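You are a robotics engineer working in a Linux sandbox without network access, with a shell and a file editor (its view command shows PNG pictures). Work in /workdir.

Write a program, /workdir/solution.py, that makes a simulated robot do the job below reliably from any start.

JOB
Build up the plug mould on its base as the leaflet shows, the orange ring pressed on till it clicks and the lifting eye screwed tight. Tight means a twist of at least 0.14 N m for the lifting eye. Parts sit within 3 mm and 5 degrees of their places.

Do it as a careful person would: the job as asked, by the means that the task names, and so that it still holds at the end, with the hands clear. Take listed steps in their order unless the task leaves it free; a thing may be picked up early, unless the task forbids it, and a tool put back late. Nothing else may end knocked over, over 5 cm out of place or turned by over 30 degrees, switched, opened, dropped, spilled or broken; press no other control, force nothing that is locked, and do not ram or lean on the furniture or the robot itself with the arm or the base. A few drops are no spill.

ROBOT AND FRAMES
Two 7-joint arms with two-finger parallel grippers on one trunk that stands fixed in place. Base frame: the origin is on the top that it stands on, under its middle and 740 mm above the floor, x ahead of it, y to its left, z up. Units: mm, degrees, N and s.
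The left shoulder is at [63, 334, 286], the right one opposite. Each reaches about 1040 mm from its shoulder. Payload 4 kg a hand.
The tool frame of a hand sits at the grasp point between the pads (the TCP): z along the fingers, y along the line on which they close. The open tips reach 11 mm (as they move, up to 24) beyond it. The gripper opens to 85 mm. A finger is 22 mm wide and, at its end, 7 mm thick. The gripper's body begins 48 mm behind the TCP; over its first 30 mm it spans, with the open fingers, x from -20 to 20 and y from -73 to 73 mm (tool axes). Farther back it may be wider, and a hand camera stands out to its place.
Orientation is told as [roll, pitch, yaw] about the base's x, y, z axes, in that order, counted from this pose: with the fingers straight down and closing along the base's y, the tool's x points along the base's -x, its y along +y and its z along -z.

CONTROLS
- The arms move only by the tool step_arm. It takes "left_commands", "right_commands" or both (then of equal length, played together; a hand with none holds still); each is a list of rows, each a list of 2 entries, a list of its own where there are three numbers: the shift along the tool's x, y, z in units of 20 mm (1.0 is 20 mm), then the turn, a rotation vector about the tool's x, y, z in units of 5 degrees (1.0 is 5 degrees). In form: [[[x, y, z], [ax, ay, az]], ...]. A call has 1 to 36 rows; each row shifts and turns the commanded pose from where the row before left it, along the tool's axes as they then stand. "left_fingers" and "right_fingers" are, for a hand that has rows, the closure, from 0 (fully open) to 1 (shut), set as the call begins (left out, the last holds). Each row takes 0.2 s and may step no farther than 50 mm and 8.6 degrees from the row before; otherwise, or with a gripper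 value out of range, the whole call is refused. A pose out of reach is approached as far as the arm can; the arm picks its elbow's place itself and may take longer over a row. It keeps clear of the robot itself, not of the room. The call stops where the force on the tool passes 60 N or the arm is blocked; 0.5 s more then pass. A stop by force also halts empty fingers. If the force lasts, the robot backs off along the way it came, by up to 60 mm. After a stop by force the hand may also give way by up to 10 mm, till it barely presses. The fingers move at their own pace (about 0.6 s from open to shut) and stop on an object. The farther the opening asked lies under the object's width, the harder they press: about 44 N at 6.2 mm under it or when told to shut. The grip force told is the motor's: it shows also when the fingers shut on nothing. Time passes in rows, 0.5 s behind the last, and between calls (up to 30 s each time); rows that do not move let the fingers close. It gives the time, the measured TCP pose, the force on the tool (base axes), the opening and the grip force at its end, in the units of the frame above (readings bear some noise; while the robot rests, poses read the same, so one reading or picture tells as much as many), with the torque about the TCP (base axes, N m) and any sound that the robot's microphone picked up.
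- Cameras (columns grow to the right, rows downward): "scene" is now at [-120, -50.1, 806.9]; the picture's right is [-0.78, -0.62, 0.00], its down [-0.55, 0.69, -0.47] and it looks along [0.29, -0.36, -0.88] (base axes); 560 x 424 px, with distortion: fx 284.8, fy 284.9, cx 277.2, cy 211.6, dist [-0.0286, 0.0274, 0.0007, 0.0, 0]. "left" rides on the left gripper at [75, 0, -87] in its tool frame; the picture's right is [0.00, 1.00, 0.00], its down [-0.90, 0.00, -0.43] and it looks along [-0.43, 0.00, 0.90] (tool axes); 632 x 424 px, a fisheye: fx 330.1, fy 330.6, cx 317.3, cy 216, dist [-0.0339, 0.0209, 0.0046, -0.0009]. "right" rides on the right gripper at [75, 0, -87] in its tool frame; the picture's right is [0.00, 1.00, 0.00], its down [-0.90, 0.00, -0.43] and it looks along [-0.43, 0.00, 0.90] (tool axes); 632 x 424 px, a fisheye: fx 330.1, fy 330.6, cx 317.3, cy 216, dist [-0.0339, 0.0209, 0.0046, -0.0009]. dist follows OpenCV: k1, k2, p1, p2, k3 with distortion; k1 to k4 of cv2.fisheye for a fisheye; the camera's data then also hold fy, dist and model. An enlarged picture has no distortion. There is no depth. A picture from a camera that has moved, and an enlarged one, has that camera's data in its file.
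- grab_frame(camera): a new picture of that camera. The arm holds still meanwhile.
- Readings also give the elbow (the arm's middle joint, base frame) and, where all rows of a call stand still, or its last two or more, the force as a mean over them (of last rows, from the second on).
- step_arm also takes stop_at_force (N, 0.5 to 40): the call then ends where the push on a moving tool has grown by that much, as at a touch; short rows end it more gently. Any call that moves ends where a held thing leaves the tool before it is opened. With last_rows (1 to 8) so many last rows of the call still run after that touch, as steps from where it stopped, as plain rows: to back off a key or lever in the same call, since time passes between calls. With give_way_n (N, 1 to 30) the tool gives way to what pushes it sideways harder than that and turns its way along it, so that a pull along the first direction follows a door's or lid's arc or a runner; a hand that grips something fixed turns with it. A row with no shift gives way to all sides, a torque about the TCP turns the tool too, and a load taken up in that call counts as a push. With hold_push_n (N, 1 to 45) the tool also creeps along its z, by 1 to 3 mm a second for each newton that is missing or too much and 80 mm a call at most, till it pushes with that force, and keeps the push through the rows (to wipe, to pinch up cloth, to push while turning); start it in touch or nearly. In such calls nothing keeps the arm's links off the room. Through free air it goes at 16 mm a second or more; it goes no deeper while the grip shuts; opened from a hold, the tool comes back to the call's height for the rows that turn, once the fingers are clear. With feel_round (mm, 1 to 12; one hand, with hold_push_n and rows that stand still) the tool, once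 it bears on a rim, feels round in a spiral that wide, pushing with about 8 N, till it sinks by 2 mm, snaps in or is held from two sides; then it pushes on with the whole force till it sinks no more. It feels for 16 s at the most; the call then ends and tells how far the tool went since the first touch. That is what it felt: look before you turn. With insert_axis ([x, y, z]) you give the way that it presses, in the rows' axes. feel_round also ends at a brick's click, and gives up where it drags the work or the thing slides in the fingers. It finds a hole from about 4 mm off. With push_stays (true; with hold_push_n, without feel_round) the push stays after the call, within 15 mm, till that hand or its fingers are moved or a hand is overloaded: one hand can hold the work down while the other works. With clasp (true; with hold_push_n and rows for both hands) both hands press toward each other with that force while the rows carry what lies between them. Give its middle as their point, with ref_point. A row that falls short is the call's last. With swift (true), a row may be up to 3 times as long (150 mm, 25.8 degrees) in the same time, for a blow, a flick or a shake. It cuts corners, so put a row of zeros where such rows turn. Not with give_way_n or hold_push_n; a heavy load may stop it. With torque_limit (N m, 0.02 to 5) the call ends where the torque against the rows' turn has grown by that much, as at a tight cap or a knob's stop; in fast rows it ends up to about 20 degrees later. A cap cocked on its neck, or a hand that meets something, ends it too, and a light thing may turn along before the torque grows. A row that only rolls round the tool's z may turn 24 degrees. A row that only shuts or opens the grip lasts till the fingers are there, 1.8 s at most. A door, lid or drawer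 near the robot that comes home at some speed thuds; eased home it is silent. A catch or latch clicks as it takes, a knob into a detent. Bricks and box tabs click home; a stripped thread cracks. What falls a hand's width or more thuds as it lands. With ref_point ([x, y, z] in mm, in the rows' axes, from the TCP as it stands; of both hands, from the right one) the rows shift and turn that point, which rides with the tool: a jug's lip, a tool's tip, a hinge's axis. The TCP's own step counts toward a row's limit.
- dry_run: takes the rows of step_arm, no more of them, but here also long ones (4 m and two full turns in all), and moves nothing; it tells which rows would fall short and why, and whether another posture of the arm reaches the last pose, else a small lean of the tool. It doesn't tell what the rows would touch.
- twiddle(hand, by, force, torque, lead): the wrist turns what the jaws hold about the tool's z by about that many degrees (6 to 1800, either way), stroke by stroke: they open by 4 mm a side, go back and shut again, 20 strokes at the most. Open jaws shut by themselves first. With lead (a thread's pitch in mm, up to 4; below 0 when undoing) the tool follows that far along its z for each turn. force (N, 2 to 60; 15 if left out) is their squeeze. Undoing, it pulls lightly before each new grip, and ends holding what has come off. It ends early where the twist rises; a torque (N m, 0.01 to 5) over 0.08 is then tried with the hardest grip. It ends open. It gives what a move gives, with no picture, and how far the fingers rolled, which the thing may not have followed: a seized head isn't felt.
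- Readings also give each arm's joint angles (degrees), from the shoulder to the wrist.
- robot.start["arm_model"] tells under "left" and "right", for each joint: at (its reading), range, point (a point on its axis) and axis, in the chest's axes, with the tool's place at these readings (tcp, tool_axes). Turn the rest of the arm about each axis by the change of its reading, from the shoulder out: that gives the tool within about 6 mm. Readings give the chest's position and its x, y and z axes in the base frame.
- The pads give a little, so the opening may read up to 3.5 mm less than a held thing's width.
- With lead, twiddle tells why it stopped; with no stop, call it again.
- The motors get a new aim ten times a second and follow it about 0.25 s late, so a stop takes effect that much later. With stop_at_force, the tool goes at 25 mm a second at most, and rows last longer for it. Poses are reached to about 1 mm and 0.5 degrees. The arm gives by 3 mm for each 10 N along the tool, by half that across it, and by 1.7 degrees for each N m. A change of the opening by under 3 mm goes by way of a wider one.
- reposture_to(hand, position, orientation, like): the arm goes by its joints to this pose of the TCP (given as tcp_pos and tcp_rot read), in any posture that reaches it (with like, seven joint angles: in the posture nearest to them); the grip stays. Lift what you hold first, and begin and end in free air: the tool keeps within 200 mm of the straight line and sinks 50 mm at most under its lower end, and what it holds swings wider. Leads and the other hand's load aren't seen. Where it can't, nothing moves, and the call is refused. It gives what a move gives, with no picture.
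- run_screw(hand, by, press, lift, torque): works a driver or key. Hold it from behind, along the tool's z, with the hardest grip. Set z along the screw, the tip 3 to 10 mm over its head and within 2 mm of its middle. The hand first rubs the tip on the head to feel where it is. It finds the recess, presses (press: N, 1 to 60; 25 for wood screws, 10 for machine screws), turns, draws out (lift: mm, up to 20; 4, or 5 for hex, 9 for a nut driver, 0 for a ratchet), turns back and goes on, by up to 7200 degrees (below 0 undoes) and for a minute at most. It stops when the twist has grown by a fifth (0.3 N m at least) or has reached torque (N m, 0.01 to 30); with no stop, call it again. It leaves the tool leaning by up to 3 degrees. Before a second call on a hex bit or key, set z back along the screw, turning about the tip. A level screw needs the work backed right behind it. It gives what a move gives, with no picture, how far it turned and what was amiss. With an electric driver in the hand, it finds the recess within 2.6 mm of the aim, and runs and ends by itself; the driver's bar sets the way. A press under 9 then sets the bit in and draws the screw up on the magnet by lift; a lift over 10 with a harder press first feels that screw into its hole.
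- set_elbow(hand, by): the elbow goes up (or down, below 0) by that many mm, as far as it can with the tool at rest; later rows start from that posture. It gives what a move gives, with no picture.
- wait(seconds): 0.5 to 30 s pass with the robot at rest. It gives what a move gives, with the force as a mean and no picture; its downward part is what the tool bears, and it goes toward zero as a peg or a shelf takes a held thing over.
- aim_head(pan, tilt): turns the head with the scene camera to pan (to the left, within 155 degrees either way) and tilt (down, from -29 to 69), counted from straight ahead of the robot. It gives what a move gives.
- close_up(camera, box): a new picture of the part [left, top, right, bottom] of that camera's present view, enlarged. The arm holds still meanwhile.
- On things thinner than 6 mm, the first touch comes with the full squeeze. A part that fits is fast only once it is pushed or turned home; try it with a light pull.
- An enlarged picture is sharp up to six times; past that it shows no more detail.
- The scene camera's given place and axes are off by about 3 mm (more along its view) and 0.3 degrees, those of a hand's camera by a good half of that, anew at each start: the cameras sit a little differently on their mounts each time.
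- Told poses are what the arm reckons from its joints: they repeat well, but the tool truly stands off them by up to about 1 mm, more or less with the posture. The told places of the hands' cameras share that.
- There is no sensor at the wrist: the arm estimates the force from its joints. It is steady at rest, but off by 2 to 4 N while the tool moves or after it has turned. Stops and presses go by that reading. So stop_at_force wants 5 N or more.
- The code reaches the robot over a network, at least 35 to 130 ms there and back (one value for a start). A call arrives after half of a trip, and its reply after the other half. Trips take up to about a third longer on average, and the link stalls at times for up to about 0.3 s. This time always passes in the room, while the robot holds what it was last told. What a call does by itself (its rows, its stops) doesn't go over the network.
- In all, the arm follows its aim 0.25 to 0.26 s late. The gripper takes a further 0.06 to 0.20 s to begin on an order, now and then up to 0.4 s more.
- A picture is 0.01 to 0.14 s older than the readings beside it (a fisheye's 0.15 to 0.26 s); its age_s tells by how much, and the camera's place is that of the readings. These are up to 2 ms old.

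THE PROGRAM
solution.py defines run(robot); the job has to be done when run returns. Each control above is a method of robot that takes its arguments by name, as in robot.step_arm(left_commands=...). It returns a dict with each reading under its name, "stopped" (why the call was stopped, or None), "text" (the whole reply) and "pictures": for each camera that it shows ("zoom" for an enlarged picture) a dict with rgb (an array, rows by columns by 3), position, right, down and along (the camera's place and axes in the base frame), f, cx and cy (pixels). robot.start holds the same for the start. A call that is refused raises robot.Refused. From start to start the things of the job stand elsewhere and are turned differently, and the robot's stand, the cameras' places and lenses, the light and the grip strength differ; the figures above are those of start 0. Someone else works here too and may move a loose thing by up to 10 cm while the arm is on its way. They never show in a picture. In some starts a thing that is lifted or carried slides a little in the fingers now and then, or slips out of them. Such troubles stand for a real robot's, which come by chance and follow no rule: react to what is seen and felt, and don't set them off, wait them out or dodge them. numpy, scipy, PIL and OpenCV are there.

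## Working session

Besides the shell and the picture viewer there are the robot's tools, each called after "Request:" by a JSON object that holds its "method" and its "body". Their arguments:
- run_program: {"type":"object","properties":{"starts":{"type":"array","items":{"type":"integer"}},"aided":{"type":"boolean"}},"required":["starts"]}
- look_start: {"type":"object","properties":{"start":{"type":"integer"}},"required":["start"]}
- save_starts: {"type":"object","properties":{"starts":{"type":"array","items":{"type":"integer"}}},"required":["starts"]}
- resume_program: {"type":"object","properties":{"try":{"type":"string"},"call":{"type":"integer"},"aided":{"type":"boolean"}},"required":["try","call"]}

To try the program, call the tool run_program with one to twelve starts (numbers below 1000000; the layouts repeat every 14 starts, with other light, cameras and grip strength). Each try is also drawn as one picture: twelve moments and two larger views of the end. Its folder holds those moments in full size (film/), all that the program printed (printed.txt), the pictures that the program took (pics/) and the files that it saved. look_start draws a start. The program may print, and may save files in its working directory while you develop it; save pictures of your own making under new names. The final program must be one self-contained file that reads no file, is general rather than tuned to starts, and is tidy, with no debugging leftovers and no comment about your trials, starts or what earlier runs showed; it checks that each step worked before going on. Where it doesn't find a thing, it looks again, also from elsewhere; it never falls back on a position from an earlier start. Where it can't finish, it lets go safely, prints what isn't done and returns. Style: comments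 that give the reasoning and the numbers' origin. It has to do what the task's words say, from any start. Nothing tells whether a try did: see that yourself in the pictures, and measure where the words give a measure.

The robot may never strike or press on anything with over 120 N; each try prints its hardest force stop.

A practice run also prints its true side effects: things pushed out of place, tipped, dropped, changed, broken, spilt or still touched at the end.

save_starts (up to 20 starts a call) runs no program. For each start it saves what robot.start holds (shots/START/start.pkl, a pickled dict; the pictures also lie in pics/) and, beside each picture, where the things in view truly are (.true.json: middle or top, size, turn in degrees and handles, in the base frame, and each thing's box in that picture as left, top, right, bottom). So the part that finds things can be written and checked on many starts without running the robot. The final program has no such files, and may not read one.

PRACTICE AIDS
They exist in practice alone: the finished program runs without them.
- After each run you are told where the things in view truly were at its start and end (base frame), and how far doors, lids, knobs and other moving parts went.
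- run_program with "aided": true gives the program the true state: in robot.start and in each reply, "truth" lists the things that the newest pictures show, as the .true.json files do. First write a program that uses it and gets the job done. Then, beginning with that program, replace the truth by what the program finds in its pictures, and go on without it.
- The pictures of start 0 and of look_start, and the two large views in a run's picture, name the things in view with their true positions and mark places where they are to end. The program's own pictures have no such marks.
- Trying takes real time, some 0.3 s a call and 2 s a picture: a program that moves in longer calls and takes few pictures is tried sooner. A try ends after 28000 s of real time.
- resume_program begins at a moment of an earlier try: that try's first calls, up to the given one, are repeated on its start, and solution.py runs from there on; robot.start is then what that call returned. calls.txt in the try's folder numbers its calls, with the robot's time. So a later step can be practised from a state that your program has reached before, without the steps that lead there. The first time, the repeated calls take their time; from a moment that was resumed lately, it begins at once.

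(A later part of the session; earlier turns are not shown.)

```bash
cd /workdir && grep -n "CHECKPOINT 13" -A130 runs/029_start38/log.txt | cut -c1-200 | head -130
```

```text
169:#306 CHECKPOINT 13 t 574.20 real 991
170-#307 PLAN lifting eye to holder <0.0 -30.0 7.0 yaw -120.0 tilt 0.0> left cost 4.90 width 8 tilt 44 z 49.0 yaw -67>-7
171-#311 seen lifting eye <93.4 -33.3 6.7 yaw 113.4 tilt 0.1> moved [-0.44 0.06 -0.31] 0.70 TRUE [0.58 0.25 1.35] tilt 0 (0)
172-#314 grip 8.00 [0.10 -1.60 0.50] [0.90 0.42]
173-#318 held lifting eye [-5.46 0.15 6.29] 0.00 0.63 8.00 TRUE [-0.43 0.55 0.87] tilt 0 (0)
174-#319 holder [-0.29 0.41 0.30] [-0.29 -0.04 0.25] 0.84
175-#321 down False [0.11 -0.07 -1.18] [0.30 -0.20 -0.19] [0.80 0.60 1.90]
176-#322 held lifting eye [3.29 -0.11 -3.09] -0.00 0.57 8.00 TRUE [0.41 -0.02 6.95] tilt 0 (1)
177-#322 home -1.18 0 0.82
178-#326 PLAN lifting eye to base <46.0 0.0 79.0 yaw 75.0 tilt 0.0> left cost 0.05 width 8 tilt 0 z 48.2 yaw -7>165
179-#330 seen lifting eye <172.4 -64.2 7.1 yaw -6.4 tilt 0.1> moved [-0.35 0.23 0.10] 0.76 TRUE [-0.35 0.20 0.95] tilt 0 (0)
180-#333 grip 8.00 [0.80 -0.90 -0.70] [0.72 0.46]
181-#338 held lifting eye [-0.32 0.03 0.58] -0.11 0.85 8.00 TRUE [0.58 0.28 0.35] tilt 0 (0)
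182-#339 base [0.74 -2.65 0.56] [0.03 -0.40 0.21] 0.87
183-#341 down False [-0.30 0.29 -0.45] [-0.20 -0.16 0.09] [-3.00 4.50 6.80]
184-#342 held lifting eye [-0.35 0.07 0.44] -0.07 0.86 8.00 TRUE [0.53 0.83 0.43] tilt 0 (0)
185-#342 home -0.45 7.50 0.03
186-#343   ! step_arm left stopped in row 22 (left hand): the torque grew by the amount asked; the commanded pose is now the measured one
187-#345 eye False True 165.92 twist 0.02 lag -0.33 [0.86 0.02 6.26] 0.90 TRUE [0.29 0.05 7.48] tilt 0 (0)
188-#350 eye True False 172.22 twist -0.05 lag -0.09 [0.82 -0.10 6.16] 0.92 TRUE [0.29 0.05 7.48] tilt 0 (0)
189-#353   ! step_arm left stopped in row 22 (left hand): the torque grew by the amount asked; the commanded pose is now the measured one
190-#355 eye False True 154.12 twist 0.24 lag 0.28 [0.46 0.13 5.62] 0.90 TRUE [0.29 1.05 6.48] tilt 0 (0)
191-#360 eye True False 159.62 twist 0.00 lag 0.04 [0.81 0.29 5.72] 0.91 TRUE [0.29 1.05 6.48] tilt 0 (0)
192-#365 eye False False 180.02 twist 0.21 lag -0.17 [0.86 -0.19 5.54] 0.91 TRUE [0.29 0.05 6.48] tilt 0 (0)
193-#370 eye False False 180.22 twist 0.06 lag 0.01 [0.89 -0.16 4.91] 0.91 TRUE [0.29 1.05 5.48] tilt 0 (0)
194-#373   ! step_arm left stopped in row 20 (left hand): the torque grew by the amount asked; the commanded pose is now the measured one
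195-#375 eye False True 142.82 twist 0.07 lag 0.19 [0.71 0.20 4.62] 0.89 TRUE [0.29 1.05 5.48] tilt 0 (0)
196-#380 eye True False 148.92 twist 0.00 lag 0.54 [0.72 0.28 4.63] 0.89 TRUE [0.29 1.05 5.48] tilt 0 (0)
197-#385 eye False False 179.72 twist -0.15 lag -0.13 [0.78 -0.14 4.55] 0.92 TRUE [0.29 1.05 5.48] tilt 0 (0)
198-#388   ! step_arm left stopped in row 24 (left hand): the torque grew by the amount asked; the commanded pose is now the measured one
199-#390 eye False True 179.82 twist -0.08 lag 0.00 [0.94 -0.04 3.74] 0.92 TRUE [0.29 0.05 4.48] tilt 0 (0)
200-#395 eye True False 5.73 twist 0.00 lag 0.09 [-0.06 -0.04 4.10] 0.85 TRUE [0.29 0.05 4.48] tilt 0 (0)
201-#398   ! step_arm left stopped in row 18 (left hand): the torque grew by the amount asked; the commanded pose is now the measured one
202-#400 eye False True 138.42 twist 0.11 lag 0.17 [0.53 0.23 3.38] 0.91 TRUE [0.29 0.05 4.48] tilt 0 (0)
203-#405 eye True False 144.12 twist 0.10 lag 0.18 [0.51 0.30 3.26] 0.90 TRUE [0.29 1.05 4.48] tilt 0 (0)
204-#410 eye False False 180.23 twist -0.17 lag -0.11 [0.52 -0.05 3.22] 0.90 TRUE [0.29 0.05 4.48] tilt 0 (0)
205-#413   ! step_arm left stopped in row 21 (left hand): the torque grew by the amount asked; the commanded pose is now the measured one
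206-#415 eye False True 157.32 twist 0.01 lag -0.31 [0.93 0.38 2.67] 0.92 TRUE [0.29 1.05 3.48] tilt 0 (0)
207-#420 eye True False 163.63 twist -0.02 lag 0.08 [0.90 0.25 2.52] 0.91 TRUE [0.29 1.05 3.48] tilt 0 (0)
208-#425 eye False False 180.22 twist 0.07 lag -0.15 [0.95 0.11 2.51] 0.91 TRUE [0.29 1.05 3.48] tilt 0 (0)
209-#428   ! step_arm left stopped in row 19 (left hand): the torque grew by the amount asked; the commanded pose is now the measured one
210-#430 eye False True 142.62 twist 0.11 lag 0.24 [0.62 0.13 1.98] 0.90 TRUE [0.29 0.05 2.48] tilt 0 (0)
211-#435 eye True False 148.12 twist -0.13 lag 0.12 [0.56 0.21 2.32] 0.92 TRUE [0.29 0.05 2.48] tilt 0 (0)
212-#440 eye False False 180.13 twist 0.19 lag -0.20 [0.79 -0.13 2.12] 0.91 TRUE [0.29 0.05 2.48] tilt 0 (0)
213-#443   ! step_arm left stopped in row 15 (left hand): the torque grew by the amount asked; the commanded pose is now the measured one
214-#445 eye False True 106.62 twist -0.05 lag 0.11 [0.61 0.53 1.52] 0.91 TRUE [0.29 0.05 2.48] tilt 0 (0)
215-#450 eye True False 112.62 twist 0.00 lag 0.12 [0.61 0.28 1.63] 0.90 TRUE [0.29 0.05 2.48] tilt 0 (0)
216-#455 eye False False 180.03 twist -0.02 lag 0.04 [0.97 -0.18 1.31] 0.91 TRUE [0.29 0.05 2.48] tilt 0 (0)
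217-#460 eye True False 5.92 twist -0.03 lag 0.04 [-0.19 -0.16 1.62] 0.84 TRUE [0.29 0.05 2.48] tilt 0 (0)
218-#465 eye False False 179.72 twist 0.16 lag -0.11 [0.72 -0.31 0.61] 0.89 TRUE [0.29 0.05 1.48] tilt 0 (0)
219-#470 eye True False 6.12 twist 0.08 lag 0.01 [-0.40 0.01 0.65] 0.85 TRUE [0.29 0.05 1.48] tilt 0 (0)
220-#473   ! step_arm left stopped in row 29 (left hand): the torque grew by the amount asked; the commanded pose is now the measured one
221-#475 eye False True 153.82 twist 0.00 lag 0.25 [0.32 0.28 0.03] 0.89 TRUE [0.29 1.05 1.48] tilt 0 (0)
222-#480 eye True False 159.32 twist 0.01 lag 0.15 [0.37 0.25 0.03] 0.90 TRUE [0.29 1.05 0.48] tilt 0 (0)
223-#485 eye False False 179.83 twist -0.06 lag -0.01 [0.62 -0.35 0.09] 0.90 TRUE [0.29 0.05 0.48] tilt 0 (0)
224-#490 eye True False 5.82 twist -0.02 lag 0.08 [-0.28 -0.15 0.47] 0.83 TRUE [0.29 0.05 0.48] tilt 0 (0)
225-#493   ! step_arm left stopped in row 33 (left hand): the torque grew by the amount asked; the commanded pose is now the measured one
226-#495 eye False True 170.82 twist -0.12 lag -0.74 [0.13 0.08 -0.49] 0.91 TRUE [-0.71 1.05 0.48] tilt 0 (0)
227-#500 eye True False 177.52 twist 0.21 lag 0.74 [0.86 -0.10 -0.66] 0.91 TRUE [0.29 0.05 0.48] tilt 0 (0)
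228-#502 TROUBLE the eye does not get tight
229-#504 PLAN lifting eye to base <46.0 0.0 79.0 yaw 165.0 tilt 0.0> right cost 0.14 width 8 tilt 0 z 48.2 yaw 168>-105
230-#509 seen lifting eye <271.3 -207.9 79.8 yaw -11.8 tilt 0.0> moved [-1.28 0.09 0.92] 0.83 TRUE [0.73 0.89 0.21] tilt 0 (0)
231-#512 grip 8.00 [-0.10 -0.20 -0.30] [1.43 0.33]
232-#516 held lifting eye [-0.48 -0.10 1.89] -0.13 0.68 8.00 TRUE [0.36 0.87 -0.29] tilt 1 (0)
233-#517 base [-0.72 -1.56 -0.86] [-0.19 -0.24 -0.04] 0.33
234-#518 late [1.53 0.97 5.96] [1.30 -4.40 9.50]
235-#519 late [1.63 1.07 5.86] [1.30 -4.20 9.40]
236-#520 TROUBLE the right arm did not get there: out of reach
237-#521 late [-4.00 -0.70 -11.40] [0.10 -1.10 -8.10]
238-#522 late [-4.00 -0.70 -11.30] [-0.30 -1.10 -8.80]
239-#527 held lifting eye [-1.03 0.11 1.60] -0.00 0.67 8.00 TRUE [0.26 1.35 0.08] tilt 1 (1)
240-#528 holder [0.19 -0.31 1.16] [-0.11 0.12 -0.22] 0.50
241-#531   ! step_arm right stopped in row 3 (right hand): TOUCH
242-#531 down True [-0.35 -0.38 21.29] [-0.05 -0.09 0.16] [1.70 -0.60 -3.60]
243-#532   ! step_arm right stopped in row 4 (right hand): TOUCH
244-#532 down True [0.30 0.50 21.69] [0.17 -0.12 0.07] [0.00 -1.10 -5.70]
245-#533   ! step_arm right the right tool went since the first touch: [-0.9, -1.4, 0.1]
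246-#534   ! step_arm right stopped in row 3 (right hand): TOUCH
247-#534 down True [-0.45 -0.28 21.69] [0.23 -0.04 -0.14] [-0.30 1.70 -4.20]
248-#535   ! step_arm right stopped in row 4 (right hand): TOUCH
249-#535 down True [-0.10 0.30 21.69] [0.17 -0.12 -0.03] [-0.50 -0.70 -5.30]
250-#536 held lifting eye [-1.09 -0.04 1.67] -0.03 0.67 8.00 TRUE [-0.28 0.68 0.19] tilt 0 (0)
251-#536 home 21.69 0 0.03
252-#538 held lifting eye [-0.92 -0.09 1.38] -0.03 0.66 8.00 TRUE [0.42 0.65 0.59] tilt 1 (0)
253-#539 holder [-4.83 0.92 1.26] [0.16 0.19 -0.20] 0.07
254-#542   ! step_arm right stopped in row 4 (right hand): TOUCH
255-#542 down True [0.68 -0.41 22.37] [-0.22 0.09 0.12] [0.80 -0.10 -6.30]
256-#543   ! step_arm right stopped in row 4 (right hand): TOUCH
257-#543 down True [-1.30 0.40 22.47] [0.18 0.30 0.12] [0.70 1.50 -6.90]
258-#544   ! step_arm right the right tool went since the first touch: [-2.3, -0.7, -0.1]
259-#545   ! step_arm right stopped in row 4 (right hand): TOUCH
260-#545 down True [-2.62 -0.31 22.37] [-0.10 0.26 0.02] [0.20 -1.00 -5.10]
261-#546   ! step_arm right stopped in row 4 (right hand): TOUCH
262-#546 down True [0.00 1.80 22.57] [0.14 0.08 0.12] [0.60 0.40 -5.60]
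263-#547 held lifting eye [-1.06 -0.02 1.62] 0.02 0.68 8.00 TRUE [-0.00 0.94 0.47] tilt 0 (0)
264-#547 home 22.57 0 0.02
265-#549 held lifting eye [-0.90 -0.02 1.34] 0.01 0.70 8.00 TRUE [-0.00 0.84 1.07] tilt 0 (0)
266-#550 holder [-5.73 1.33 0.38] [0.12 0.07 -0.58] 0.08
267-#553   ! step_arm right stopped in row 3 (right hand): TOUCH
268-#553 down True [-0.00 -0.71 22.30] [0.14 0.08 -0.02] [-0.20 -0.60 -5.60]
269-#554   ! step_arm right stopped in row 4 (right hand): TOUCH
270-#554 down True [-0.20 0.10 22.30] [0.22 0.02 -0.02] [0.50 -0.30 -6.80]
271-#555   ! step_arm right the right tool went since the first touch: [0.8, -0.8, 0.0]
272-#556   ! step_arm right stopped in row 3 (right hand): TOUCH
273-#556 down True [-0.10 -1.21 22.20] [-0.22 0.09 -0.02] [1.30 -0.80 -8.00]
274-#557   ! step_arm right stopped in row 4 (right hand): TOUCH
275-#557 down True [-0.50 -0.40 22.30] [-0.14 0.03 -0.12] [-0.90 -0.40 -3.80]
276-#558 held lifting eye [-0.97 -0.04 1.47] -0.07 0.70 8.00 TRUE [-0.04 1.15 0.74] tilt 0 (0)
277-#558 home 22.30 0 0.03
278-#559 TROUBLE the lifting eye does not go home
279-#563 held lifting eye [-0.83 0.05 1.19] -0.11 0.70 8.00 TRUE [-0.41 0.43 0.34] tilt 1 (0)
280-#564 holder [0.42 5.24 0.96] [0.06 -0.01 0.53] 0.08
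281-#565 late [1.90 2.79 5.83] [4.30 0.80 14.60]
282-#566 late [1.80 2.79 5.83] [4.40 1.00 14.90]
283-#567 TROUBLE the right arm did not get there: out of reach
284-#568 late [-3.50 -5.40 -12.40] [-0.80 0.90 -7.00]
285-#569 late [-3.50 -5.50 -12.40] [-0.40 0.90 -7.50]
286-#574 held lifting eye [-1.71 0.05 2.19] -0.18 0.66 8.00 TRUE [-0.56 0.84 0.51] tilt 2 (0)
287-#575 holder [-5.38 2.26 1.20] [0.09 0.17 -0.39] 0.10
288-#576 late [0.88 1.91 5.98] [2.40 2.90 16.10]
289-#577 late [0.88 1.81 5.88] [2.30 3.10 15.90]
290-#579   ! step_arm right stopped in row 4 (right hand): TOUCH
291-#579 down True [0.18 0.91 24.08] [-1.03 0.79 0.12] [-1.90 -0.90 2.90]
292-#580   ! step_arm right stopped in row 5 (right hand): TOUCH
293-#580 down True [0.80 0.50 23.18] [-1.92 1.44 0.02] [1.70 0.60 0.70]
294-#581   ! step_arm right the right tool went since the first touch: [-4.0, 0.3, 0.4]
295-#582   ! step_arm right stopped in row 5 (right hand): TOUCH
296-#582 down True [-2.92 3.41 22.78] [-2.47 2.05 -2.08] [-1.50 -0.60 0.50]
297-#583   ! step_arm right stopped in row 5 (right hand): TOUCH
298-#583 down True [0.40 0.60 21.98] [-3.22 2.37 -2.09] [0.80 0.10 -2.50]
```

```bash
cd /workdir && grep -n "CHECKPOINT 13" -A400 runs/029_start38/log.txt | tail -n +131 | grep -v "TOUCH\|down True\|held lifting" | cut -c1-170 | tail -42; echo; head -98 runs/029_start29/log.txt | cut -c1-190 | grep -v "^#[0-9]* \(base\|held\|down\|home\|grip\|placed\)" | head -70
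```

```text
348-#626 holder [0.65 4.27 -2.29] [-0.05 -0.10 -0.24] 0.08
353-#630   ! step_arm right the right tool went since the first touch: [-1.8, -0.2, -0.1]
359-#633 home 19.34 0 0.06
361-#636 holder [3.38 2.12 -0.74] [-0.04 0.07 -0.36] 0.07
366-#640   ! step_arm right the right tool went since the first touch: [-0.9, -1.3, 0.1]
372-#643 home 19.35 0 0.12
373-#644 TROUBLE the lifting eye does not go home
375-#649 holder [3.34 -2.86 -1.32] [-0.26 -0.08 0.94] 0.09
380-#654   ! step_arm right the right tool went since the first touch: [-0.1, -1.4, -0.1]
386-#657 home 19.40 0 0.14
388-#660 holder [0.28 -4.92 0.15] [0.16 0.14 0.17] 0.10
393-#664   ! step_arm right the right tool went since the first touch: [-1.7, -1.3, 0.1]
399-#667 home 19.29 0 0.05
401-#670 holder [2.37 -3.40 -1.08] [-0.12 -0.05 1.14] 0.12
406-#675   ! step_arm right the right tool went since the first touch: [0.6, -2.0, 0.1]
412-#678 home 19.42 0 0.05
413-#679 TROUBLE the lifting eye does not go home
415-#684 holder [-2.91 -4.25 0.10] [-0.21 0.04 0.50] 0.05
420-#689   ! step_arm right the right tool went since the first touch: [-1.0, -1.6, 0.0]
426-#692 home 19.46 0 0.06
428-#695 holder [1.24 1.69 -1.52] [-0.16 0.01 -0.33] 0.05
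433-#700   ! step_arm right the right tool went since the first touch: [-0.9, -0.7, 0.0]
439-#703 home 19.72 0 0.05
441-#706 holder [-5.67 1.58 -1.12] [-0.16 -0.18 0.78] 0.05
446-#711   ! step_arm right the right tool went since the first touch: [-1.7, 1.1, 0.0]
452-#714 home 19.78 0 0.02
453-#715 TROUBLE the lifting eye does not go home
455-#721 late [5.33 1.98 6.94] [3.90 5.20 13.90]
456-#722 late [5.23 2.08 6.94] [3.80 4.90 14.00]
457-#723 TROUBLE the right arm did not get there: out of reach
458-#724 late [-8.90 -4.70 -14.50] [2.60 -0.30 -2.70]
459-#725 late [-8.90 -4.60 -14.50] [2.60 -0.10 -2.70]
465-#737 PLAN lifting eye to base <46.0 0.0 79.0 yaw 75.0 tilt 0.0> left cost 0.32 width 8 tilt 16 z 50.3 yaw 180>165
466-#743 seen lifting eye <360.6 -191.4 7.7 yaw 179.6 tilt 0.1> moved [-0.33 -0.00 7.74] 0.86 TRUE [1.37 1.31 4.30] tilt 0 (0)
467-#746 grip 8.00 [0.50 1.40 4.70] [3.88 0.26]
469-#752 base [-0.17 -2.11 1.71] [-0.63 -0.05 -0.02] 0.32
474-#756   ! step_arm left the left tool went since the first touch: [-2.2, 0.4, -19.9] | stopped in row 3 (left hand): it sank and bears again, or is held from two sides
475-#757 down False [0.34 0.13 -1.85] [-0.15 -0.06 0.13] [-0.90 1.70 -7.20]
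477-#758 home -1.85 7.50 0.35
478-#759   ! step_arm left stopped in row 3 (left hand): the torque grew by the amount asked; the commanded pose is now the measured one
479-#761 eye False True 4.97 twist 0.64 lag 4.77 [1.58 -0.71 0.39] 0.88 TRUE [2.04 -0.78 1.04] tilt 0 (0)
480-#766 eye True False 6.07 twist 0.58 lag 4.89 [1.43 -1.22 0.49] 0.88 TRUE [2.04 -0.78 1.04] tilt 0 (0)

#3 calibrate right [-0.12 -0.03 -0.95 -0.25 -0.04 0.03] 0.96
#5 spot base <222.3 -402.6 -0.0 yaw 90.1 tilt 0.4> 0.63 [0.77 0.34]
#6 spot cavity plate <95.9 -598.4 0.9 yaw 63.1 tilt 0.4> 0.83 [0.91 0.60]
#7 spot ejector plate <364.8 -508.3 0.4 yaw 55.1 tilt 0.2> 0.77 [0.86 0.67]
#8 spot locating ring <395.6 -350.1 0.7 yaw 0.0 tilt 0.1> 0.50 [0.35]
#9 spot locating ring <396.4 -351.1 0.3 yaw -0.0 tilt 0.1> 0.50 [0.35]
#10 spot core insert <396.4 -350.2 0.1 yaw 0.0 tilt 0.0> 0.70 [0.93]
#11 spot core insert <309.4 -158.0 0.6 yaw 0.0 tilt 0.1> 0.31 [0.88]
#12 spot spacer block <391.1 -212.3 -1.5 yaw 110.4 tilt 0.2> 0.84 [0.96]
#13 spot spacer block <275.6 -605.4 -6.0 yaw 74.6 tilt 0.1> 0.51 [0.50]
#16 calibrate left [0.48 0.37 -3.06 0.04 0.06 0.03] 0.98
#18 spot holder <145.3 -178.6 0.0 yaw 85.9 tilt 0.1> 0.68 [1.95 0.43]
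#19 spot core plate <268.6 -101.2 -7.3 yaw 19.9 tilt 0.4> 0.26 [0.24 0.21]
#20 spot core plate <268.3 -101.6 -6.6 yaw 20.0 tilt 0.4> 0.26 [0.22 0.24]
#21 spot locating ring <248.7 -108.9 -0.3 yaw 0.0 tilt 0.0> 0.94 [0.97]
#25 spot core plate <258.3 -672.9 0.1 yaw 74.7 tilt 0.0> 0.75 [0.80 0.68]
#25 CHECKPOINT 0 t 54.40 real 170
#25 PLAN ejector plate to base <0.0 0.0 16.0 yaw 0.0 tilt 0.0> right cost 2.23 width 52 tilt 30 z 25.3 yaw -125>-90
#29 seen ejector plate <364.9 -508.8 -0.2 yaw 55.0 tilt 0.1> moved [0.19 -0.58 -0.17] 0.92 TRUE [0.05 0.80 0.67] tilt 0 (0)
#45 CHECKPOINT 1 t 95.20 real 228
#46 PLAN return spring to base <-38.0 13.0 28.0 yaw -15.0 tilt 0.0> right cost 1.99 width 15 tilt -23 z 31.6 yaw -109>75
#50 seen return spring <116.2 -175.4 19.6 yaw 85.9 tilt 0.2> moved [0.80 1.05 1.55] 0.81 TRUE [-1.19 -1.63 -1.35] tilt 0 (0)
#61   ! step_arm right stopped in row 14 (right hand): TOUCH
#62   ! step_arm right stopped in row 2 (right hand): TOUCH
#67 CHECKPOINT 2 t 138.50 real 292
#68 PLAN return spring to bench <221.9 -252.6 0.0 yaw -179.9 tilt 0.0> left cost 3.69 width 15 tilt -16 z 31.3 yaw -124>-180
#73 seen return spring <111.8 -235.2 19.7 yaw 85.9 tilt 0.2> moved [0.73 1.06 1.67] 0.78 TRUE [-0.87 -1.79 -1.47] tilt 0 (0)
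#87 PLAN return spring to base <38.0 13.0 28.0 yaw 45.0 tilt 0.0> left cost 2.04 width 15 tilt 0 z 32.2 yaw -180>135
#91 seen return spring <220.3 -253.8 1.2 yaw -179.9 tilt 0.3> moved [-1.66 -1.23 1.21] 0.81 TRUE [-0.32 -0.16 -1.01] tilt 0 (0)
#106 CHECKPOINT 3 t 205.80 real 391
#107 PLAN spacer block to base <-66.0 0.0 16.0 yaw 0.0 tilt 0.0> right cost 0.61 width 58 tilt -16 z 31.6 yaw 75>90
#112 seen spacer block <275.0 -601.2 0.1 yaw 74.5 tilt 0.0> moved [-0.60 4.22 0.09] 0.16 TRUE [115.97 388.20 -0.09] tilt 0 (0)
#116 lead spacer block <241.4 -519.1 15.4 yaw 127.6 tilt 86.9> 0.42 [0.71 0.71 0.62 0.56 0.53 0.48]
#118 crossed spacer block <264.6 -497.6 44.2 yaw -89.5 tilt 88.3> 0.34 TRUE [143.43 284.77 -27.69] tilt 0 (88)
#121 lead spacer block <237.3 -515.2 46.6 yaw -166.5 tilt 88.6> 0.35 [0.44 0.39 0.37 0.35 0.35 0.32]
#123 crossed spacer block <240.8 -509.3 13.6 yaw -52.2 tilt 94.1> 0.30 TRUE [161.08 283.29 4.56] tilt 0 (94)
#126 lead spacer block <439.7 -590.2 7.3 yaw 10.8 tilt 74.7> 0.41 [0.36 0.36 0.36 0.35 0.35 0.16]
#127 lead spacer block <257.2 -469.3 51.2 yaw 3.7 tilt 101.2> 0.30 [0.32 0.31 0.27 0.24 0.23 0.22]
#129 crossed spacer block <479.2 -587.0 -9.4 yaw -1.1 tilt 105.3> 0.19 TRUE [-71.82 374.06 30.88] tilt 0 (105)
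#132 lead spacer block <198.4 -797.3 47.3 yaw -68.6 tilt 77.5> 0.61 [0.47 0.46 0.45 0.45 0.45 0.44]
#133 lead spacer block <201.4 -847.6 12.4 yaw -83.3 tilt 101.4> 0.56 [0.47 0.46 0.45 0.45 0.45 0.45]
#134 lead spacer block <179.3 -795.0 100.6 yaw 75.6 tilt 91.1> 0.48 [0.47 0.47 0.46 0.44 0.42 0.40]
#136 crossed spacer block <193.3 -830.2 60.7 yaw 93.1 tilt 86.1> 0.47 TRUE [180.79 616.31 -44.88] tilt 0 (86)
#138 crossed spacer block <239.9 -828.0 54.3 yaw 21.6 tilt 82.2> 0.38 TRUE [134.21 614.99 -39.60] tilt 0 (82)
#140 crossed spacer block <225.9 -822.9 76.0 yaw -89.0 tilt 95.0> 0.17 TRUE [182.04 610.18 -57.49] tilt 0 (95)
#143 lead spacer block <242.7 -782.1 42.6 yaw -65.7 tilt 97.5> 0.40 [0.28 0.21 0.20 0.20 0.19 0.18]
#146 lead spacer block <225.7 -326.8 45.1 yaw -171.8 tilt 87.3> 0.26 [0.26 0.25 0.24 0.23 0.22 0.20]
#151 lead spacer block <-54.1 -464.0 66.5 yaw 139.7 tilt 104.1> 0.75 [0.70 0.66 0.66 0.62 0.61 0.60]
#152 lead spacer block <-63.0 -444.4 22.0 yaw 108.7 tilt 99.7> 0.63 [0.72 0.65 0.64 0.64 0.64 0.62]
#154 crossed spacer block <-89.8 -439.5 18.7 yaw 102.7 tilt 99.3> 0.25 TRUE [484.37 242.89 1.02] tilt 0 (99)
#156 crossed spacer block <-35.8 -500.9 117.9 yaw 60.5 tilt 79.9> 0.18 TRUE [423.60 271.51 -103.84] tilt 0 (80)
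#159 lead spacer block <162.0 -615.9 35.2 yaw -116.1 tilt 94.9> 0.30 [0.40 0.37 0.29 0.29 0.28 0.25]
#160 lead spacer block <-46.6 -784.0 107.7 yaw -74.2 tilt 86.6> 0.29 [0.46 0.39 0.38 0.37 0.33 0.30]
#161 lead spacer block <167.5 -737.2 33.9 yaw -0.1 tilt 83.3> 0.27 [0.34 0.31 0.31 0.27 0.26 0.24]
#163 crossed spacer block <-69.5 -738.4 96.0 yaw -92.9 tilt 81.7> 0.33 TRUE [460.52 542.25 -81.44] tilt 0 (82)
#165 crossed spacer block <133.4 -581.6 45.7 yaw 63.0 tilt 86.6> 0.02 TRUE [242.49 376.25 -29.74] tilt 0 (87)
#167 crossed spacer block <167.7 -776.2 19.3 yaw 179.9 tilt 96.6> 0.20 TRUE [223.33 546.36 -0.37] tilt 0 (97)
#170 lead spacer block <-29.9 -456.0 41.6 yaw 157.8 tilt 74.1> 0.56 [0.69 0.69 0.54 0.53 0.53 0.53]
#171 lead spacer block <-56.6 -483.1 22.6 yaw -158.2 tilt 87.7> 0.40 [0.70 0.70 0.68 0.67 0.65 0.61]
#173 crossed spacer block <-72.1 -450.1 62.8 yaw -3.9 tilt 95.8> 0.54 TRUE [464.17 254.02 -44.10] tilt 0 (96)
#173 PLAN spacer block to base <-66.0 0.0 16.0 yaw 0.0 tilt 0.0> right cost 0.63 width 58 tilt -16 z 31.6 yaw 110>90
#177 seen spacer block <391.5 -213.4 -0.5 yaw 110.4 tilt 0.3> moved [0.40 -1.07 -0.47] 0.98 TRUE [-0.51 0.29 0.48] tilt 0 (0)
```

```bash
cd /workdir && cat src/70_find.py
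```

```text
# ---------------------------------------------------------------- finding things

LEVELS = (0, 17, 32, 50, 68, 90)  # the tops of the bench, the holder and the mould's layers


class Thing:
    """A loose thing and its pose, which is None while nobody knows where it is."""

    def __init__(self, name):
        self.name, self.kind, self.T = name, KINDS[name], None
        self.shape = self.kind.shape
        self.confirmed = False  # whether a search has just found it there
        self.fallen = False     # whether it has got out of the fingers


def around(shape, T, margin):
    """Points that frame a thing with a margin."""
    corners = shape.corners(T)
    return corners + margin * unit(corners - corners.mean(0))


def flipped(T):
    return T @ flat(0, 0, 0, 180)


def colour_fit(view, kind, shape, T):
    """1 if the picture has the thing's colour there, down to 0 if it has another."""
    if kind.hue:
        return min(view.hue_share(shape, T, kind.hue) / 0.25, 1)
    return np.clip(2 - max(view.hue_share(shape, T, hue) for hue in HUES) / 0.2, 0, 1)


def patches(view, kind):
    """Upright poses under the patches of a small thing's hue."""
    count, _, stats, middles = cv2.connectedComponentsWithStats(view.hued(kind.hue).astype(np.uint8))
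    rays, eye = view.rays(middles), view.camera[:3, 3]
    spots = eye + rays * ((eye[2] - kind.height / 2) / np.maximum(-rays[:, 2], 0.3))[:, None]
    width = np.ptp(kind.shape.corners(np.eye(4))[:, 0])
    return [flat(*spots[n, :2]) for n in range(1, count)
            if 0.3 < np.sqrt(stats[n, cv2.CC_STAT_AREA]) / view.scale(spots[n]) / width < 1.5]


def sightings(view, kind, shape, hiders):
    """Where a picture may show a thing that stands on the bench, the likeliest first."""
    seeds = scan(view, shape, np.eye(4), kind.period, 6)
    if kind.period == 360:  # the outlines alone are the same both ways round
        seeds += [flipped(T) for T in seeds]
    if kind.hue and not kind.period:
        seeds += patches(view, kind)
    found, length = [], np.ptp(shape.corners(np.eye(4))[:, 0])
    for T in seeds:
        corners = envelope(shape, T)[::7]
        if (view.contains(view.project(corners)) & ~view.hidden(corners)).mean() < 0.6:
            continue
        # Long edges match as well a little farther along, so holes and pins have to decide.
        for T in sweep(view, shape, T, T, (length / 6, 4, 0, 0, 0, 2 * bool(kind.period)), (2,) * 6, hiders, 1):
            T, score = fit(view, shape, T, (10, 10, 1.5, 0.2, 0.2, 10 if kind.period else 0.01),
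                           hiders=hiders, widths=(2, 1.2, 0.7))
            found.append((score * colour_fit(view, kind, shape, T), T))
    return sorted(found, key=lambda f: -f[0])


def sightline(view, kind, T):
    """A frame in a part's middle whose z axis points away from the camera."""
    middle = apply(T, kind.middle)
    along = unit(middle - view.camera[:3, 3])
    right = unit(np.cross(view.camera[:3, 1], along))
    return pose(middle, np.column_stack([right, np.cross(along, right), along]))


def prepared(view, kind, spot):
    """A view in which to fit a part near a spot. How a spring's coils look depends on how
    it is turned, so only its silhouette is kept."""
    return view.silhouette(kind.hue, 6 * view.scale(spot)) if kind.rough >= 1 else view


def support(view, kind, T):
    """How well a picture bears out a fallen part. Any two parallel lines match a rod's
    sides, so the edges of each direction count alike; and as a few edges can match by
    chance, the score sinks with the share of them that is hidden."""
    shape, eye = kind.shape.lifted(), apply(inverse(T), view.camera[:3, 3])
    _, _, uv, normals, weights = view.edges(shape, T)
    if weights.sum() < 8:
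        return 0.0
    points, _, whole = shape.outline(eye)
    share = min(weights.sum() / whole[shape.shows(points, eye)].sum() / 0.6, 1)
    ways = doubled(normals)
    matches = (sample(view.slopes(0.25 * view.scale(T[:3, 3]))[0], uv) * ways).sum(1)
    balanced = weights * (1.001 - ways @ np.average(ways, 0, weights))
    return np.average(matches, 0, balanced) * share * colour_fit(view, kind, shape, T)


def tumbles(view, kind, ground):
    """Where a picture may show a part that has fallen, any way up, onto the bench or onto
    something else; the likeliest first. One picture tells the distance only by the size."""
    shape, found, bare = kind.shape.lifted(), [], copy.copy(view)
    bare.hiders = []  # which makes the sweeps faster
    size = kind.size.max()
    step = max(1.5, size / 50)
    angle = np.degrees(4 * step / size)
    for fall, level in itertools.product([(0, 0, 0), *kind.falls], LEVELS):
        rest = raised(kind.rested(fall), level)
        period = 360 if abs(rest[2, 2]) < 0.99 else kind.period
        seeds = [T for T in scan(view, shape, rest, period, 9)
                 if ground.over(ground.body, envelope(shape, T)).min() < 8]
        for seed in seeds[:3]:
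            for T in sweep(bare, shape, seed, pose(apply(seed, kind.middle)),
                           (11 * step, 11 * step, 0, 0, 0, period / 2), (step, step, 1, 1, 1, angle), (), 2):
                T, _ = fit(view, shape, T, (4, 4, size / 20, 10, 10, 10),
                           sightline(view, kind, T), widths=(step, 1, 0.6, 0.4))
                found.append((support(view, kind, T), T))
    return sorted(found, key=lambda f: -f[0])


def distinct(kind, found, distance, angle=180):
    """Of scored poses, those that are not like a better one."""
    kept = []
    for score, T in found:
        if all(norm(apply(T, kind.middle) - apply(other, kind.middle)) > distance
               or apart(kind.plainest(T), kind.plainest(other))[1] * bool(kind.period) > angle
               or norm(kind.plainest(T)[:3, 2] - kind.plainest(other)[:3, 2]) > np.radians(angle)
               for _, other in kept):
            kept.append((score, T))
    return kept


def crossed(first, second, kind, guesses):
    """Fits a part to two pictures, from poses that the first suggests. Tells the best score
    and pose. The two cameras' places agree to about 1 mm."""
    shape = kind.shape.lifted()

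    def joint(seed, tilt):
        def sights(values):
            T = moved(seed, values[:6], pose(apply(seed, kind.middle)))
            return [(first, shape, T, ()), (second, shape, shifted(T, values[6:]), ())]

        fits = sights(settle(sights, np.zeros(9), (4, 4, 4, tilt, tilt, 15, 0.7, 0.7, 0.7),
                             (1.5, 1, 0.6, 0.4, 0.3)))
        score = np.sqrt(np.prod([max(support(view, kind, T), 0) for view, _, T, _ in fits]))
        # Of two ways up that both fit, the one that accounts for more edges is the likelier,
        # and so is one that lies flat.
        edges = sum(agreement(view, shape, T)[1] for view, _, T, _ in fits)
        return score * edges ** 0.25 * (1.06 if tilt < 1 else 1), score, between(fits[0][2], fits[1][2], 0.5)

    found = []
    for T in guesses:
        for seed in [T, *sweep(second, shape, T, sightline(first, kind, T), (1.5, 1.5, 24, 0, 0, 0), (1.5,) * 6, (), 2)]:
            found.append(joint(seed, 15))
            if abs(seed[2, 2]) > 0.96:
                found.append(joint(kind.squared(seed), 0.01))
    return max(found, key=lambda f: f[0])[1:]


def landed(kind, T, ground):
    """A fitted pose, made exact by what the part rests on. An upright one may be in a hole."""
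    level, middle = 0, apply(T, kind.middle)
    for fall in kind.falls:
        off = tilt_of(turn(fall)) - tilt_of(T)
        if abs(off) < 7:
            T = kind.turned(T, turn(off * unit(np.cross((0, 0, 1), T[:3, 2]))) @ T[:3, :3])
            level = middle[2] - ground.over(ground.fingers, middle)
    air = kind.shape.corners(T)[:, 2].min() - level
    return raised(T, -air) if -10 < air < 4 else T


def measure(view, kind, shape, T, hiders=(), reach=4.0):
    """The exact pose of a resting thing near T, and how well the picture bears it out."""
    view, turning = prepared(view, kind, T[:3, 3]), 4 if kind.period or abs(T[2, 2]) < 0.99 else 0
    T, score = seek(view, shape, T, (reach, reach, 0, 0, 0, turning), (1.3, 1.3, 1, 1, 1, 2),
                    (reach, reach, 1.2, 0.25, 0.25, turning + 0.01), pose(apply(T, kind.middle)), hiders)
    return T, score * colour_fit(view, kind, shape, T)


def levelled(kind, T, like):
    """T at the height and the tilt of another pose: one picture tells these badly."""
    change = T[:3, :3] @ like[:3, :3].T
    yaw = np.degrees(np.arctan2(change[1, 0], change[0, 0]))
    T = kind.turned(T, turn((0, 0, yaw)) @ like[:3, :3])
    return raised(T, like[2, 3] - T[2, 3])


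def square(spot, half):
    """Points that frame a piece of the bench."""
    return spot + half * np.array([(1, 0, 0), (0, 1, 0), (-1, 0, 0), (0, -1, 0)])


class Bench:
    """What is known of the bench, and the ways to look at it."""

    def __init__(self, robot):
        readings = dict(robot.start)
        self.arms = [Arm(robot, hand, readings) for hand in ("left", "right")]
        self.arms[0].other, self.arms[1].other = self.arms[::-1]
        self.calibrated = set()
        self.mould = Thing("base")  # the base with all that has been built on it
        self.mould.shape = Shape().join(self.mould.shape, np.zeros(3))
        self.holder = Thing("holder")
        self.parts = [Thing(name) for name, _ in LEAFLET]  # those that are still loose
        self.racked = {}  # part: its place in the holder
        for name, place in RACK:
            part = next(p for p in self.parts if p.name == name and p not in self.racked)
            self.racked[part] = pose(place)

    def solids(self, *without):
        return [(thing.shape, thing.T) for thing in (self.mould, self.holder, *self.parts)
                if thing.T is not None and thing not in without]

    def ground(self, *without):
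        room = [] if self.mould.T is None else [(surroundings(), self.mould.T)]
        foot = Shape().post(0, 0, 0, 30, 55)  # of the robot's trunk
        return Ground([(foot, np.eye(4)), *room, *self.solids(*without)])

    # ---- getting about

    def choose_rest(self, arm, bearings):
        """The arm is to wait high up, turned out by the first of the bearings that is free."""
        ground, outward = self.ground(), np.sign(arm.linkage.shoulder[1])
        for bearing in bearings:
            tool = flat(*arm.linkage.shoulder[:2], 0, outward * bearing) @ flat(430, 0, 330, 180)
            joints, elbow, wrist, _ = arm.linkage.solve(tool[None] @ pose(rot=DOWN), 0)
            if ground.over(ground.limbs, np.array([tool[:3, 3], wrist[0], elbow[0]])).min() > 150:
                arm.rest = joints[0]
                return

    def park(self, arm):
        if np.abs(arm.joints - arm.rest).max() > 15:
            arm.rise()
            arm.swing(arm.linkage.forward(arm.rest)[0][0], arm.rest)

    def travel(self, arm, tool, joints):
        """Brings the empty hand to a pose aloft, with the other arm out of the way."""
        self.park(arm.other)
        arm.rise()
        log_swing(self, arm, joints)  # DEBUG
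        arm.swing(tool, joints)
        arm.grip(OPEN)
        if arm.hand not in self.calibrated and arm.calibrate():
            self.calibrated.add(arm.hand)

    def visit(self, spot, distance, arms=None, unlike=()):
        """Aims a hand's camera at a spot and tells which arm that is, if one can."""
        for arm, tool, joints in vantages(arms or self.arms, self.ground(), np.array(spot), distance, unlike)[:4]:
            try:
                self.travel(arm, tool, joints)
                return arm
            except Trouble as trouble:
                print(f"Looking from elsewhere: {trouble}")
        return None

    # ---- looking for things

    def outline_of(self, thing):
        """The holder is known best by the parts that stand in it."""
        if thing is not self.holder:
            return thing.shape
        shape = Shape().join(thing.shape, np.zeros(3))
        for part, place in self.racked.items():
            shape.join(part.shape, place[:3, 3])
        return shape

    def settle_on(self, thing, T):
        thing.T = T
        if thing is self.holder:
            for part, place in self.racked.items():
                part.T = T @ place

    def spot(self, arm, view, thing):
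        """Looks for a thing in a wide picture and checks what it finds in an enlarged one."""
        shape, kind = self.outline_of(thing), thing.kind
        others = self.solids(thing, *(self.racked if thing is self.holder else ()))
        taken = Ground(others)
        seen = [(score, T) for score, T in sightings(view, kind, shape, others)
                if score > 0.25 and taken.over(taken.fingers, T[:3, 3]) > -5]
        for first, T in seen[:3]:
            close = arm.look(around(shape, T, 15))
            fits = [measure(close, kind, shape, guess, others)
                    for guess in ([T, flipped(T)] if kind.period == 360 else [T])]
            if thing is self.holder:  # its outline is nearly the same both ways round
                fits = [(T, score * (1 + sum(close.hue_share(part.shape, T @ place, part.kind.hue)
                                             for part, place in self.racked.items() if part.kind.hue)))
                        for T, score in fits]
            T, score = max(fits, key=lambda f: f[1])
            note("spot", thing.name, T, first, [f[1] for f in fits])  # DEBUG
            show("spot " + thing.name, close, [(shape, T)])  # DEBUG
            if score > 0.5:
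                self.settle_on(thing, flat(*T[:2, 3], 0, yaw_of(T)))
                return True
        return False

    def missing(self):
        things = [self.mould, self.holder, *(p for p in self.parts if p not in self.racked)]
        return sorted((t for t in things if t.T is None),
                      key=lambda t: -np.ptp(t.shape.corners(np.eye(4))[:, 0]))

    def search(self, spots, distance, wanted=None, arms=None):
        """Looks at spot after spot till the wanted things, or all, have been found."""
        for spot in spots:
            if not set(self.missing()) & set(wanted or self.missing()):
                break
            arm = self.visit(spot, distance, arms)
            if arm:
                view = arm.look()
                show("search", view, [])  # DEBUG
                for thing in self.missing():
                    self.spot(arm, view, thing)

    def hunt(self, part, near):
        """Looks for a part, any way up: round a spot first, and then all over the bench."""
        part.T, kind = None, part.kind
        self.racked.pop(part, None)
        ground, known, half = self.ground(), self.solids(), kind.size.max() / 2
        grid = apply(self.mould.T, [(x, y, 0) for x in range(-300, 301, 150) for y in (-130, 20, 170)])
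        near = np.array(near) * (1, 1, 0)

        def look(arm, spot, reach):
            return prepared(arm.look(square(spot, reach)).without(known), kind, spot)

        for spot in [near, *sorted(grid, key=lambda spot: norm(spot - near))]:
            arm = self.visit(spot, 300)
            if not arm:
                continue
            area, leads = look(arm, spot, 115 + half), []
            show("area " + part.name, area, [])  # DEBUG
            for score, T in distinct(kind, tumbles(area, kind, ground), 10 + half)[:3]:
                if score > 0.25:
                    first = look(arm, apply(T, kind.middle), 25 + half)
                    guesses = distinct(kind, tumbles(first, kind, ground), 3, 20)[:6]
                    note("lead", part.name, T, score, [s for s, _ in guesses])  # DEBUG
                    show("first " + part.name, first, [(part.shape, T) for _, T in guesses[:1]])  # DEBUG
                    if guesses and guesses[0][0] > 0.33:
                        leads.append((guesses[0][0], first, [T for _, T in guesses]))
                        if guesses[0][0] > 0.7:
                            break
            for _, first, guesses in sorted(leads, key=lambda lead: -lead[0]):
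                middle = apply(guesses[0], kind.middle)
                arm = self.visit(middle, 260, unlike=[first.camera])
                if arm:
                    second = look(arm, middle, 25 + half)
                    score, T = crossed(first, second, kind, guesses)
                    note("crossed", part.name, T, score, true_off(part, T))  # DEBUG
                    show("second " + part.name, second, [(part.shape, T)])  # DEBUG
                    if score > 0.5:
                        part.T, part.confirmed = landed(kind, kind.plainest(T), ground), True
                        return

    def survey(self):
        """Finds the base near where the head is looking, and all else round the base."""
        head = self.arms[0].readings["pictures"]["scene"]
        eye, along = np.array(head["position"]), np.array(head["along"])
        gaze = eye - along * eye[2] / along[2]
        near, far = sorted(self.arms, key=lambda arm: norm(arm.linkage.shoulder - gaze))
        self.choose_rest(far, [0])
        middle = (gaze + near.tool[:3, 3]) * (0.5, 0.5, 0)
        self.search(middle + [(0, 0, 0), (150, 0, 0), (80, 180, 0), (80, -180, 0), (280, 0, 0)],
                    420, [self.mould], [near])
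        if self.mould.T is None:
            raise Trouble("the base was not found")
        self.choose_rest(near, [60, 45, 30, 15, 0])
        self.search(self.overview(), 380)

    def overview(self):
        """Spots from which the bench between the yellow tapes can be seen."""
        return apply(self.mould.T, [(190, 30, 0), (-190, 20, 0), (0, -60, 0), (170, 150, 0), (-170, 150, 0),
                                    (250, -120, 0), (-220, -120, 0), (320, 50, 0), (0, 150, 0)])
```

```bash
cd /workdir && for d in runs/029_*; do echo $d $(tail -1 $d/moves.txt | cut -c1-30); done; nproc; free -m
```

```text
runs/029_start24 #428 2206s t=897.3 step_arm le
runs/029_start26 #464 2328s t=967.0 step_arm ri
runs/029_start27 #518 2699s t=1109.8 step_arm l
runs/029_start28 #419 2193s t=909.5 step_arm le
runs/029_start29 #480 9085s t=4806.1 close_up l
runs/029_start30 #409 2299s t=942.6 step_arm le
runs/029_start31 #426 2186s t=930.2 step_arm le
runs/029_start32 #414 2074s t=887.5 step_arm le
runs/029_start33 #393 2129s t=835.8 step_arm le
runs/029_start34 #437 2316s t=935.1 step_arm ri
runs/029_start35 #437 2233s t=914.1 step_arm le
runs/029_start38 #769 3982s t=1568.9 step_arm l
2
               total        used        free      shared  buff/cache   available
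Mem:            3984         313        3743          13         104        3671
Swap:              0           0           0
```

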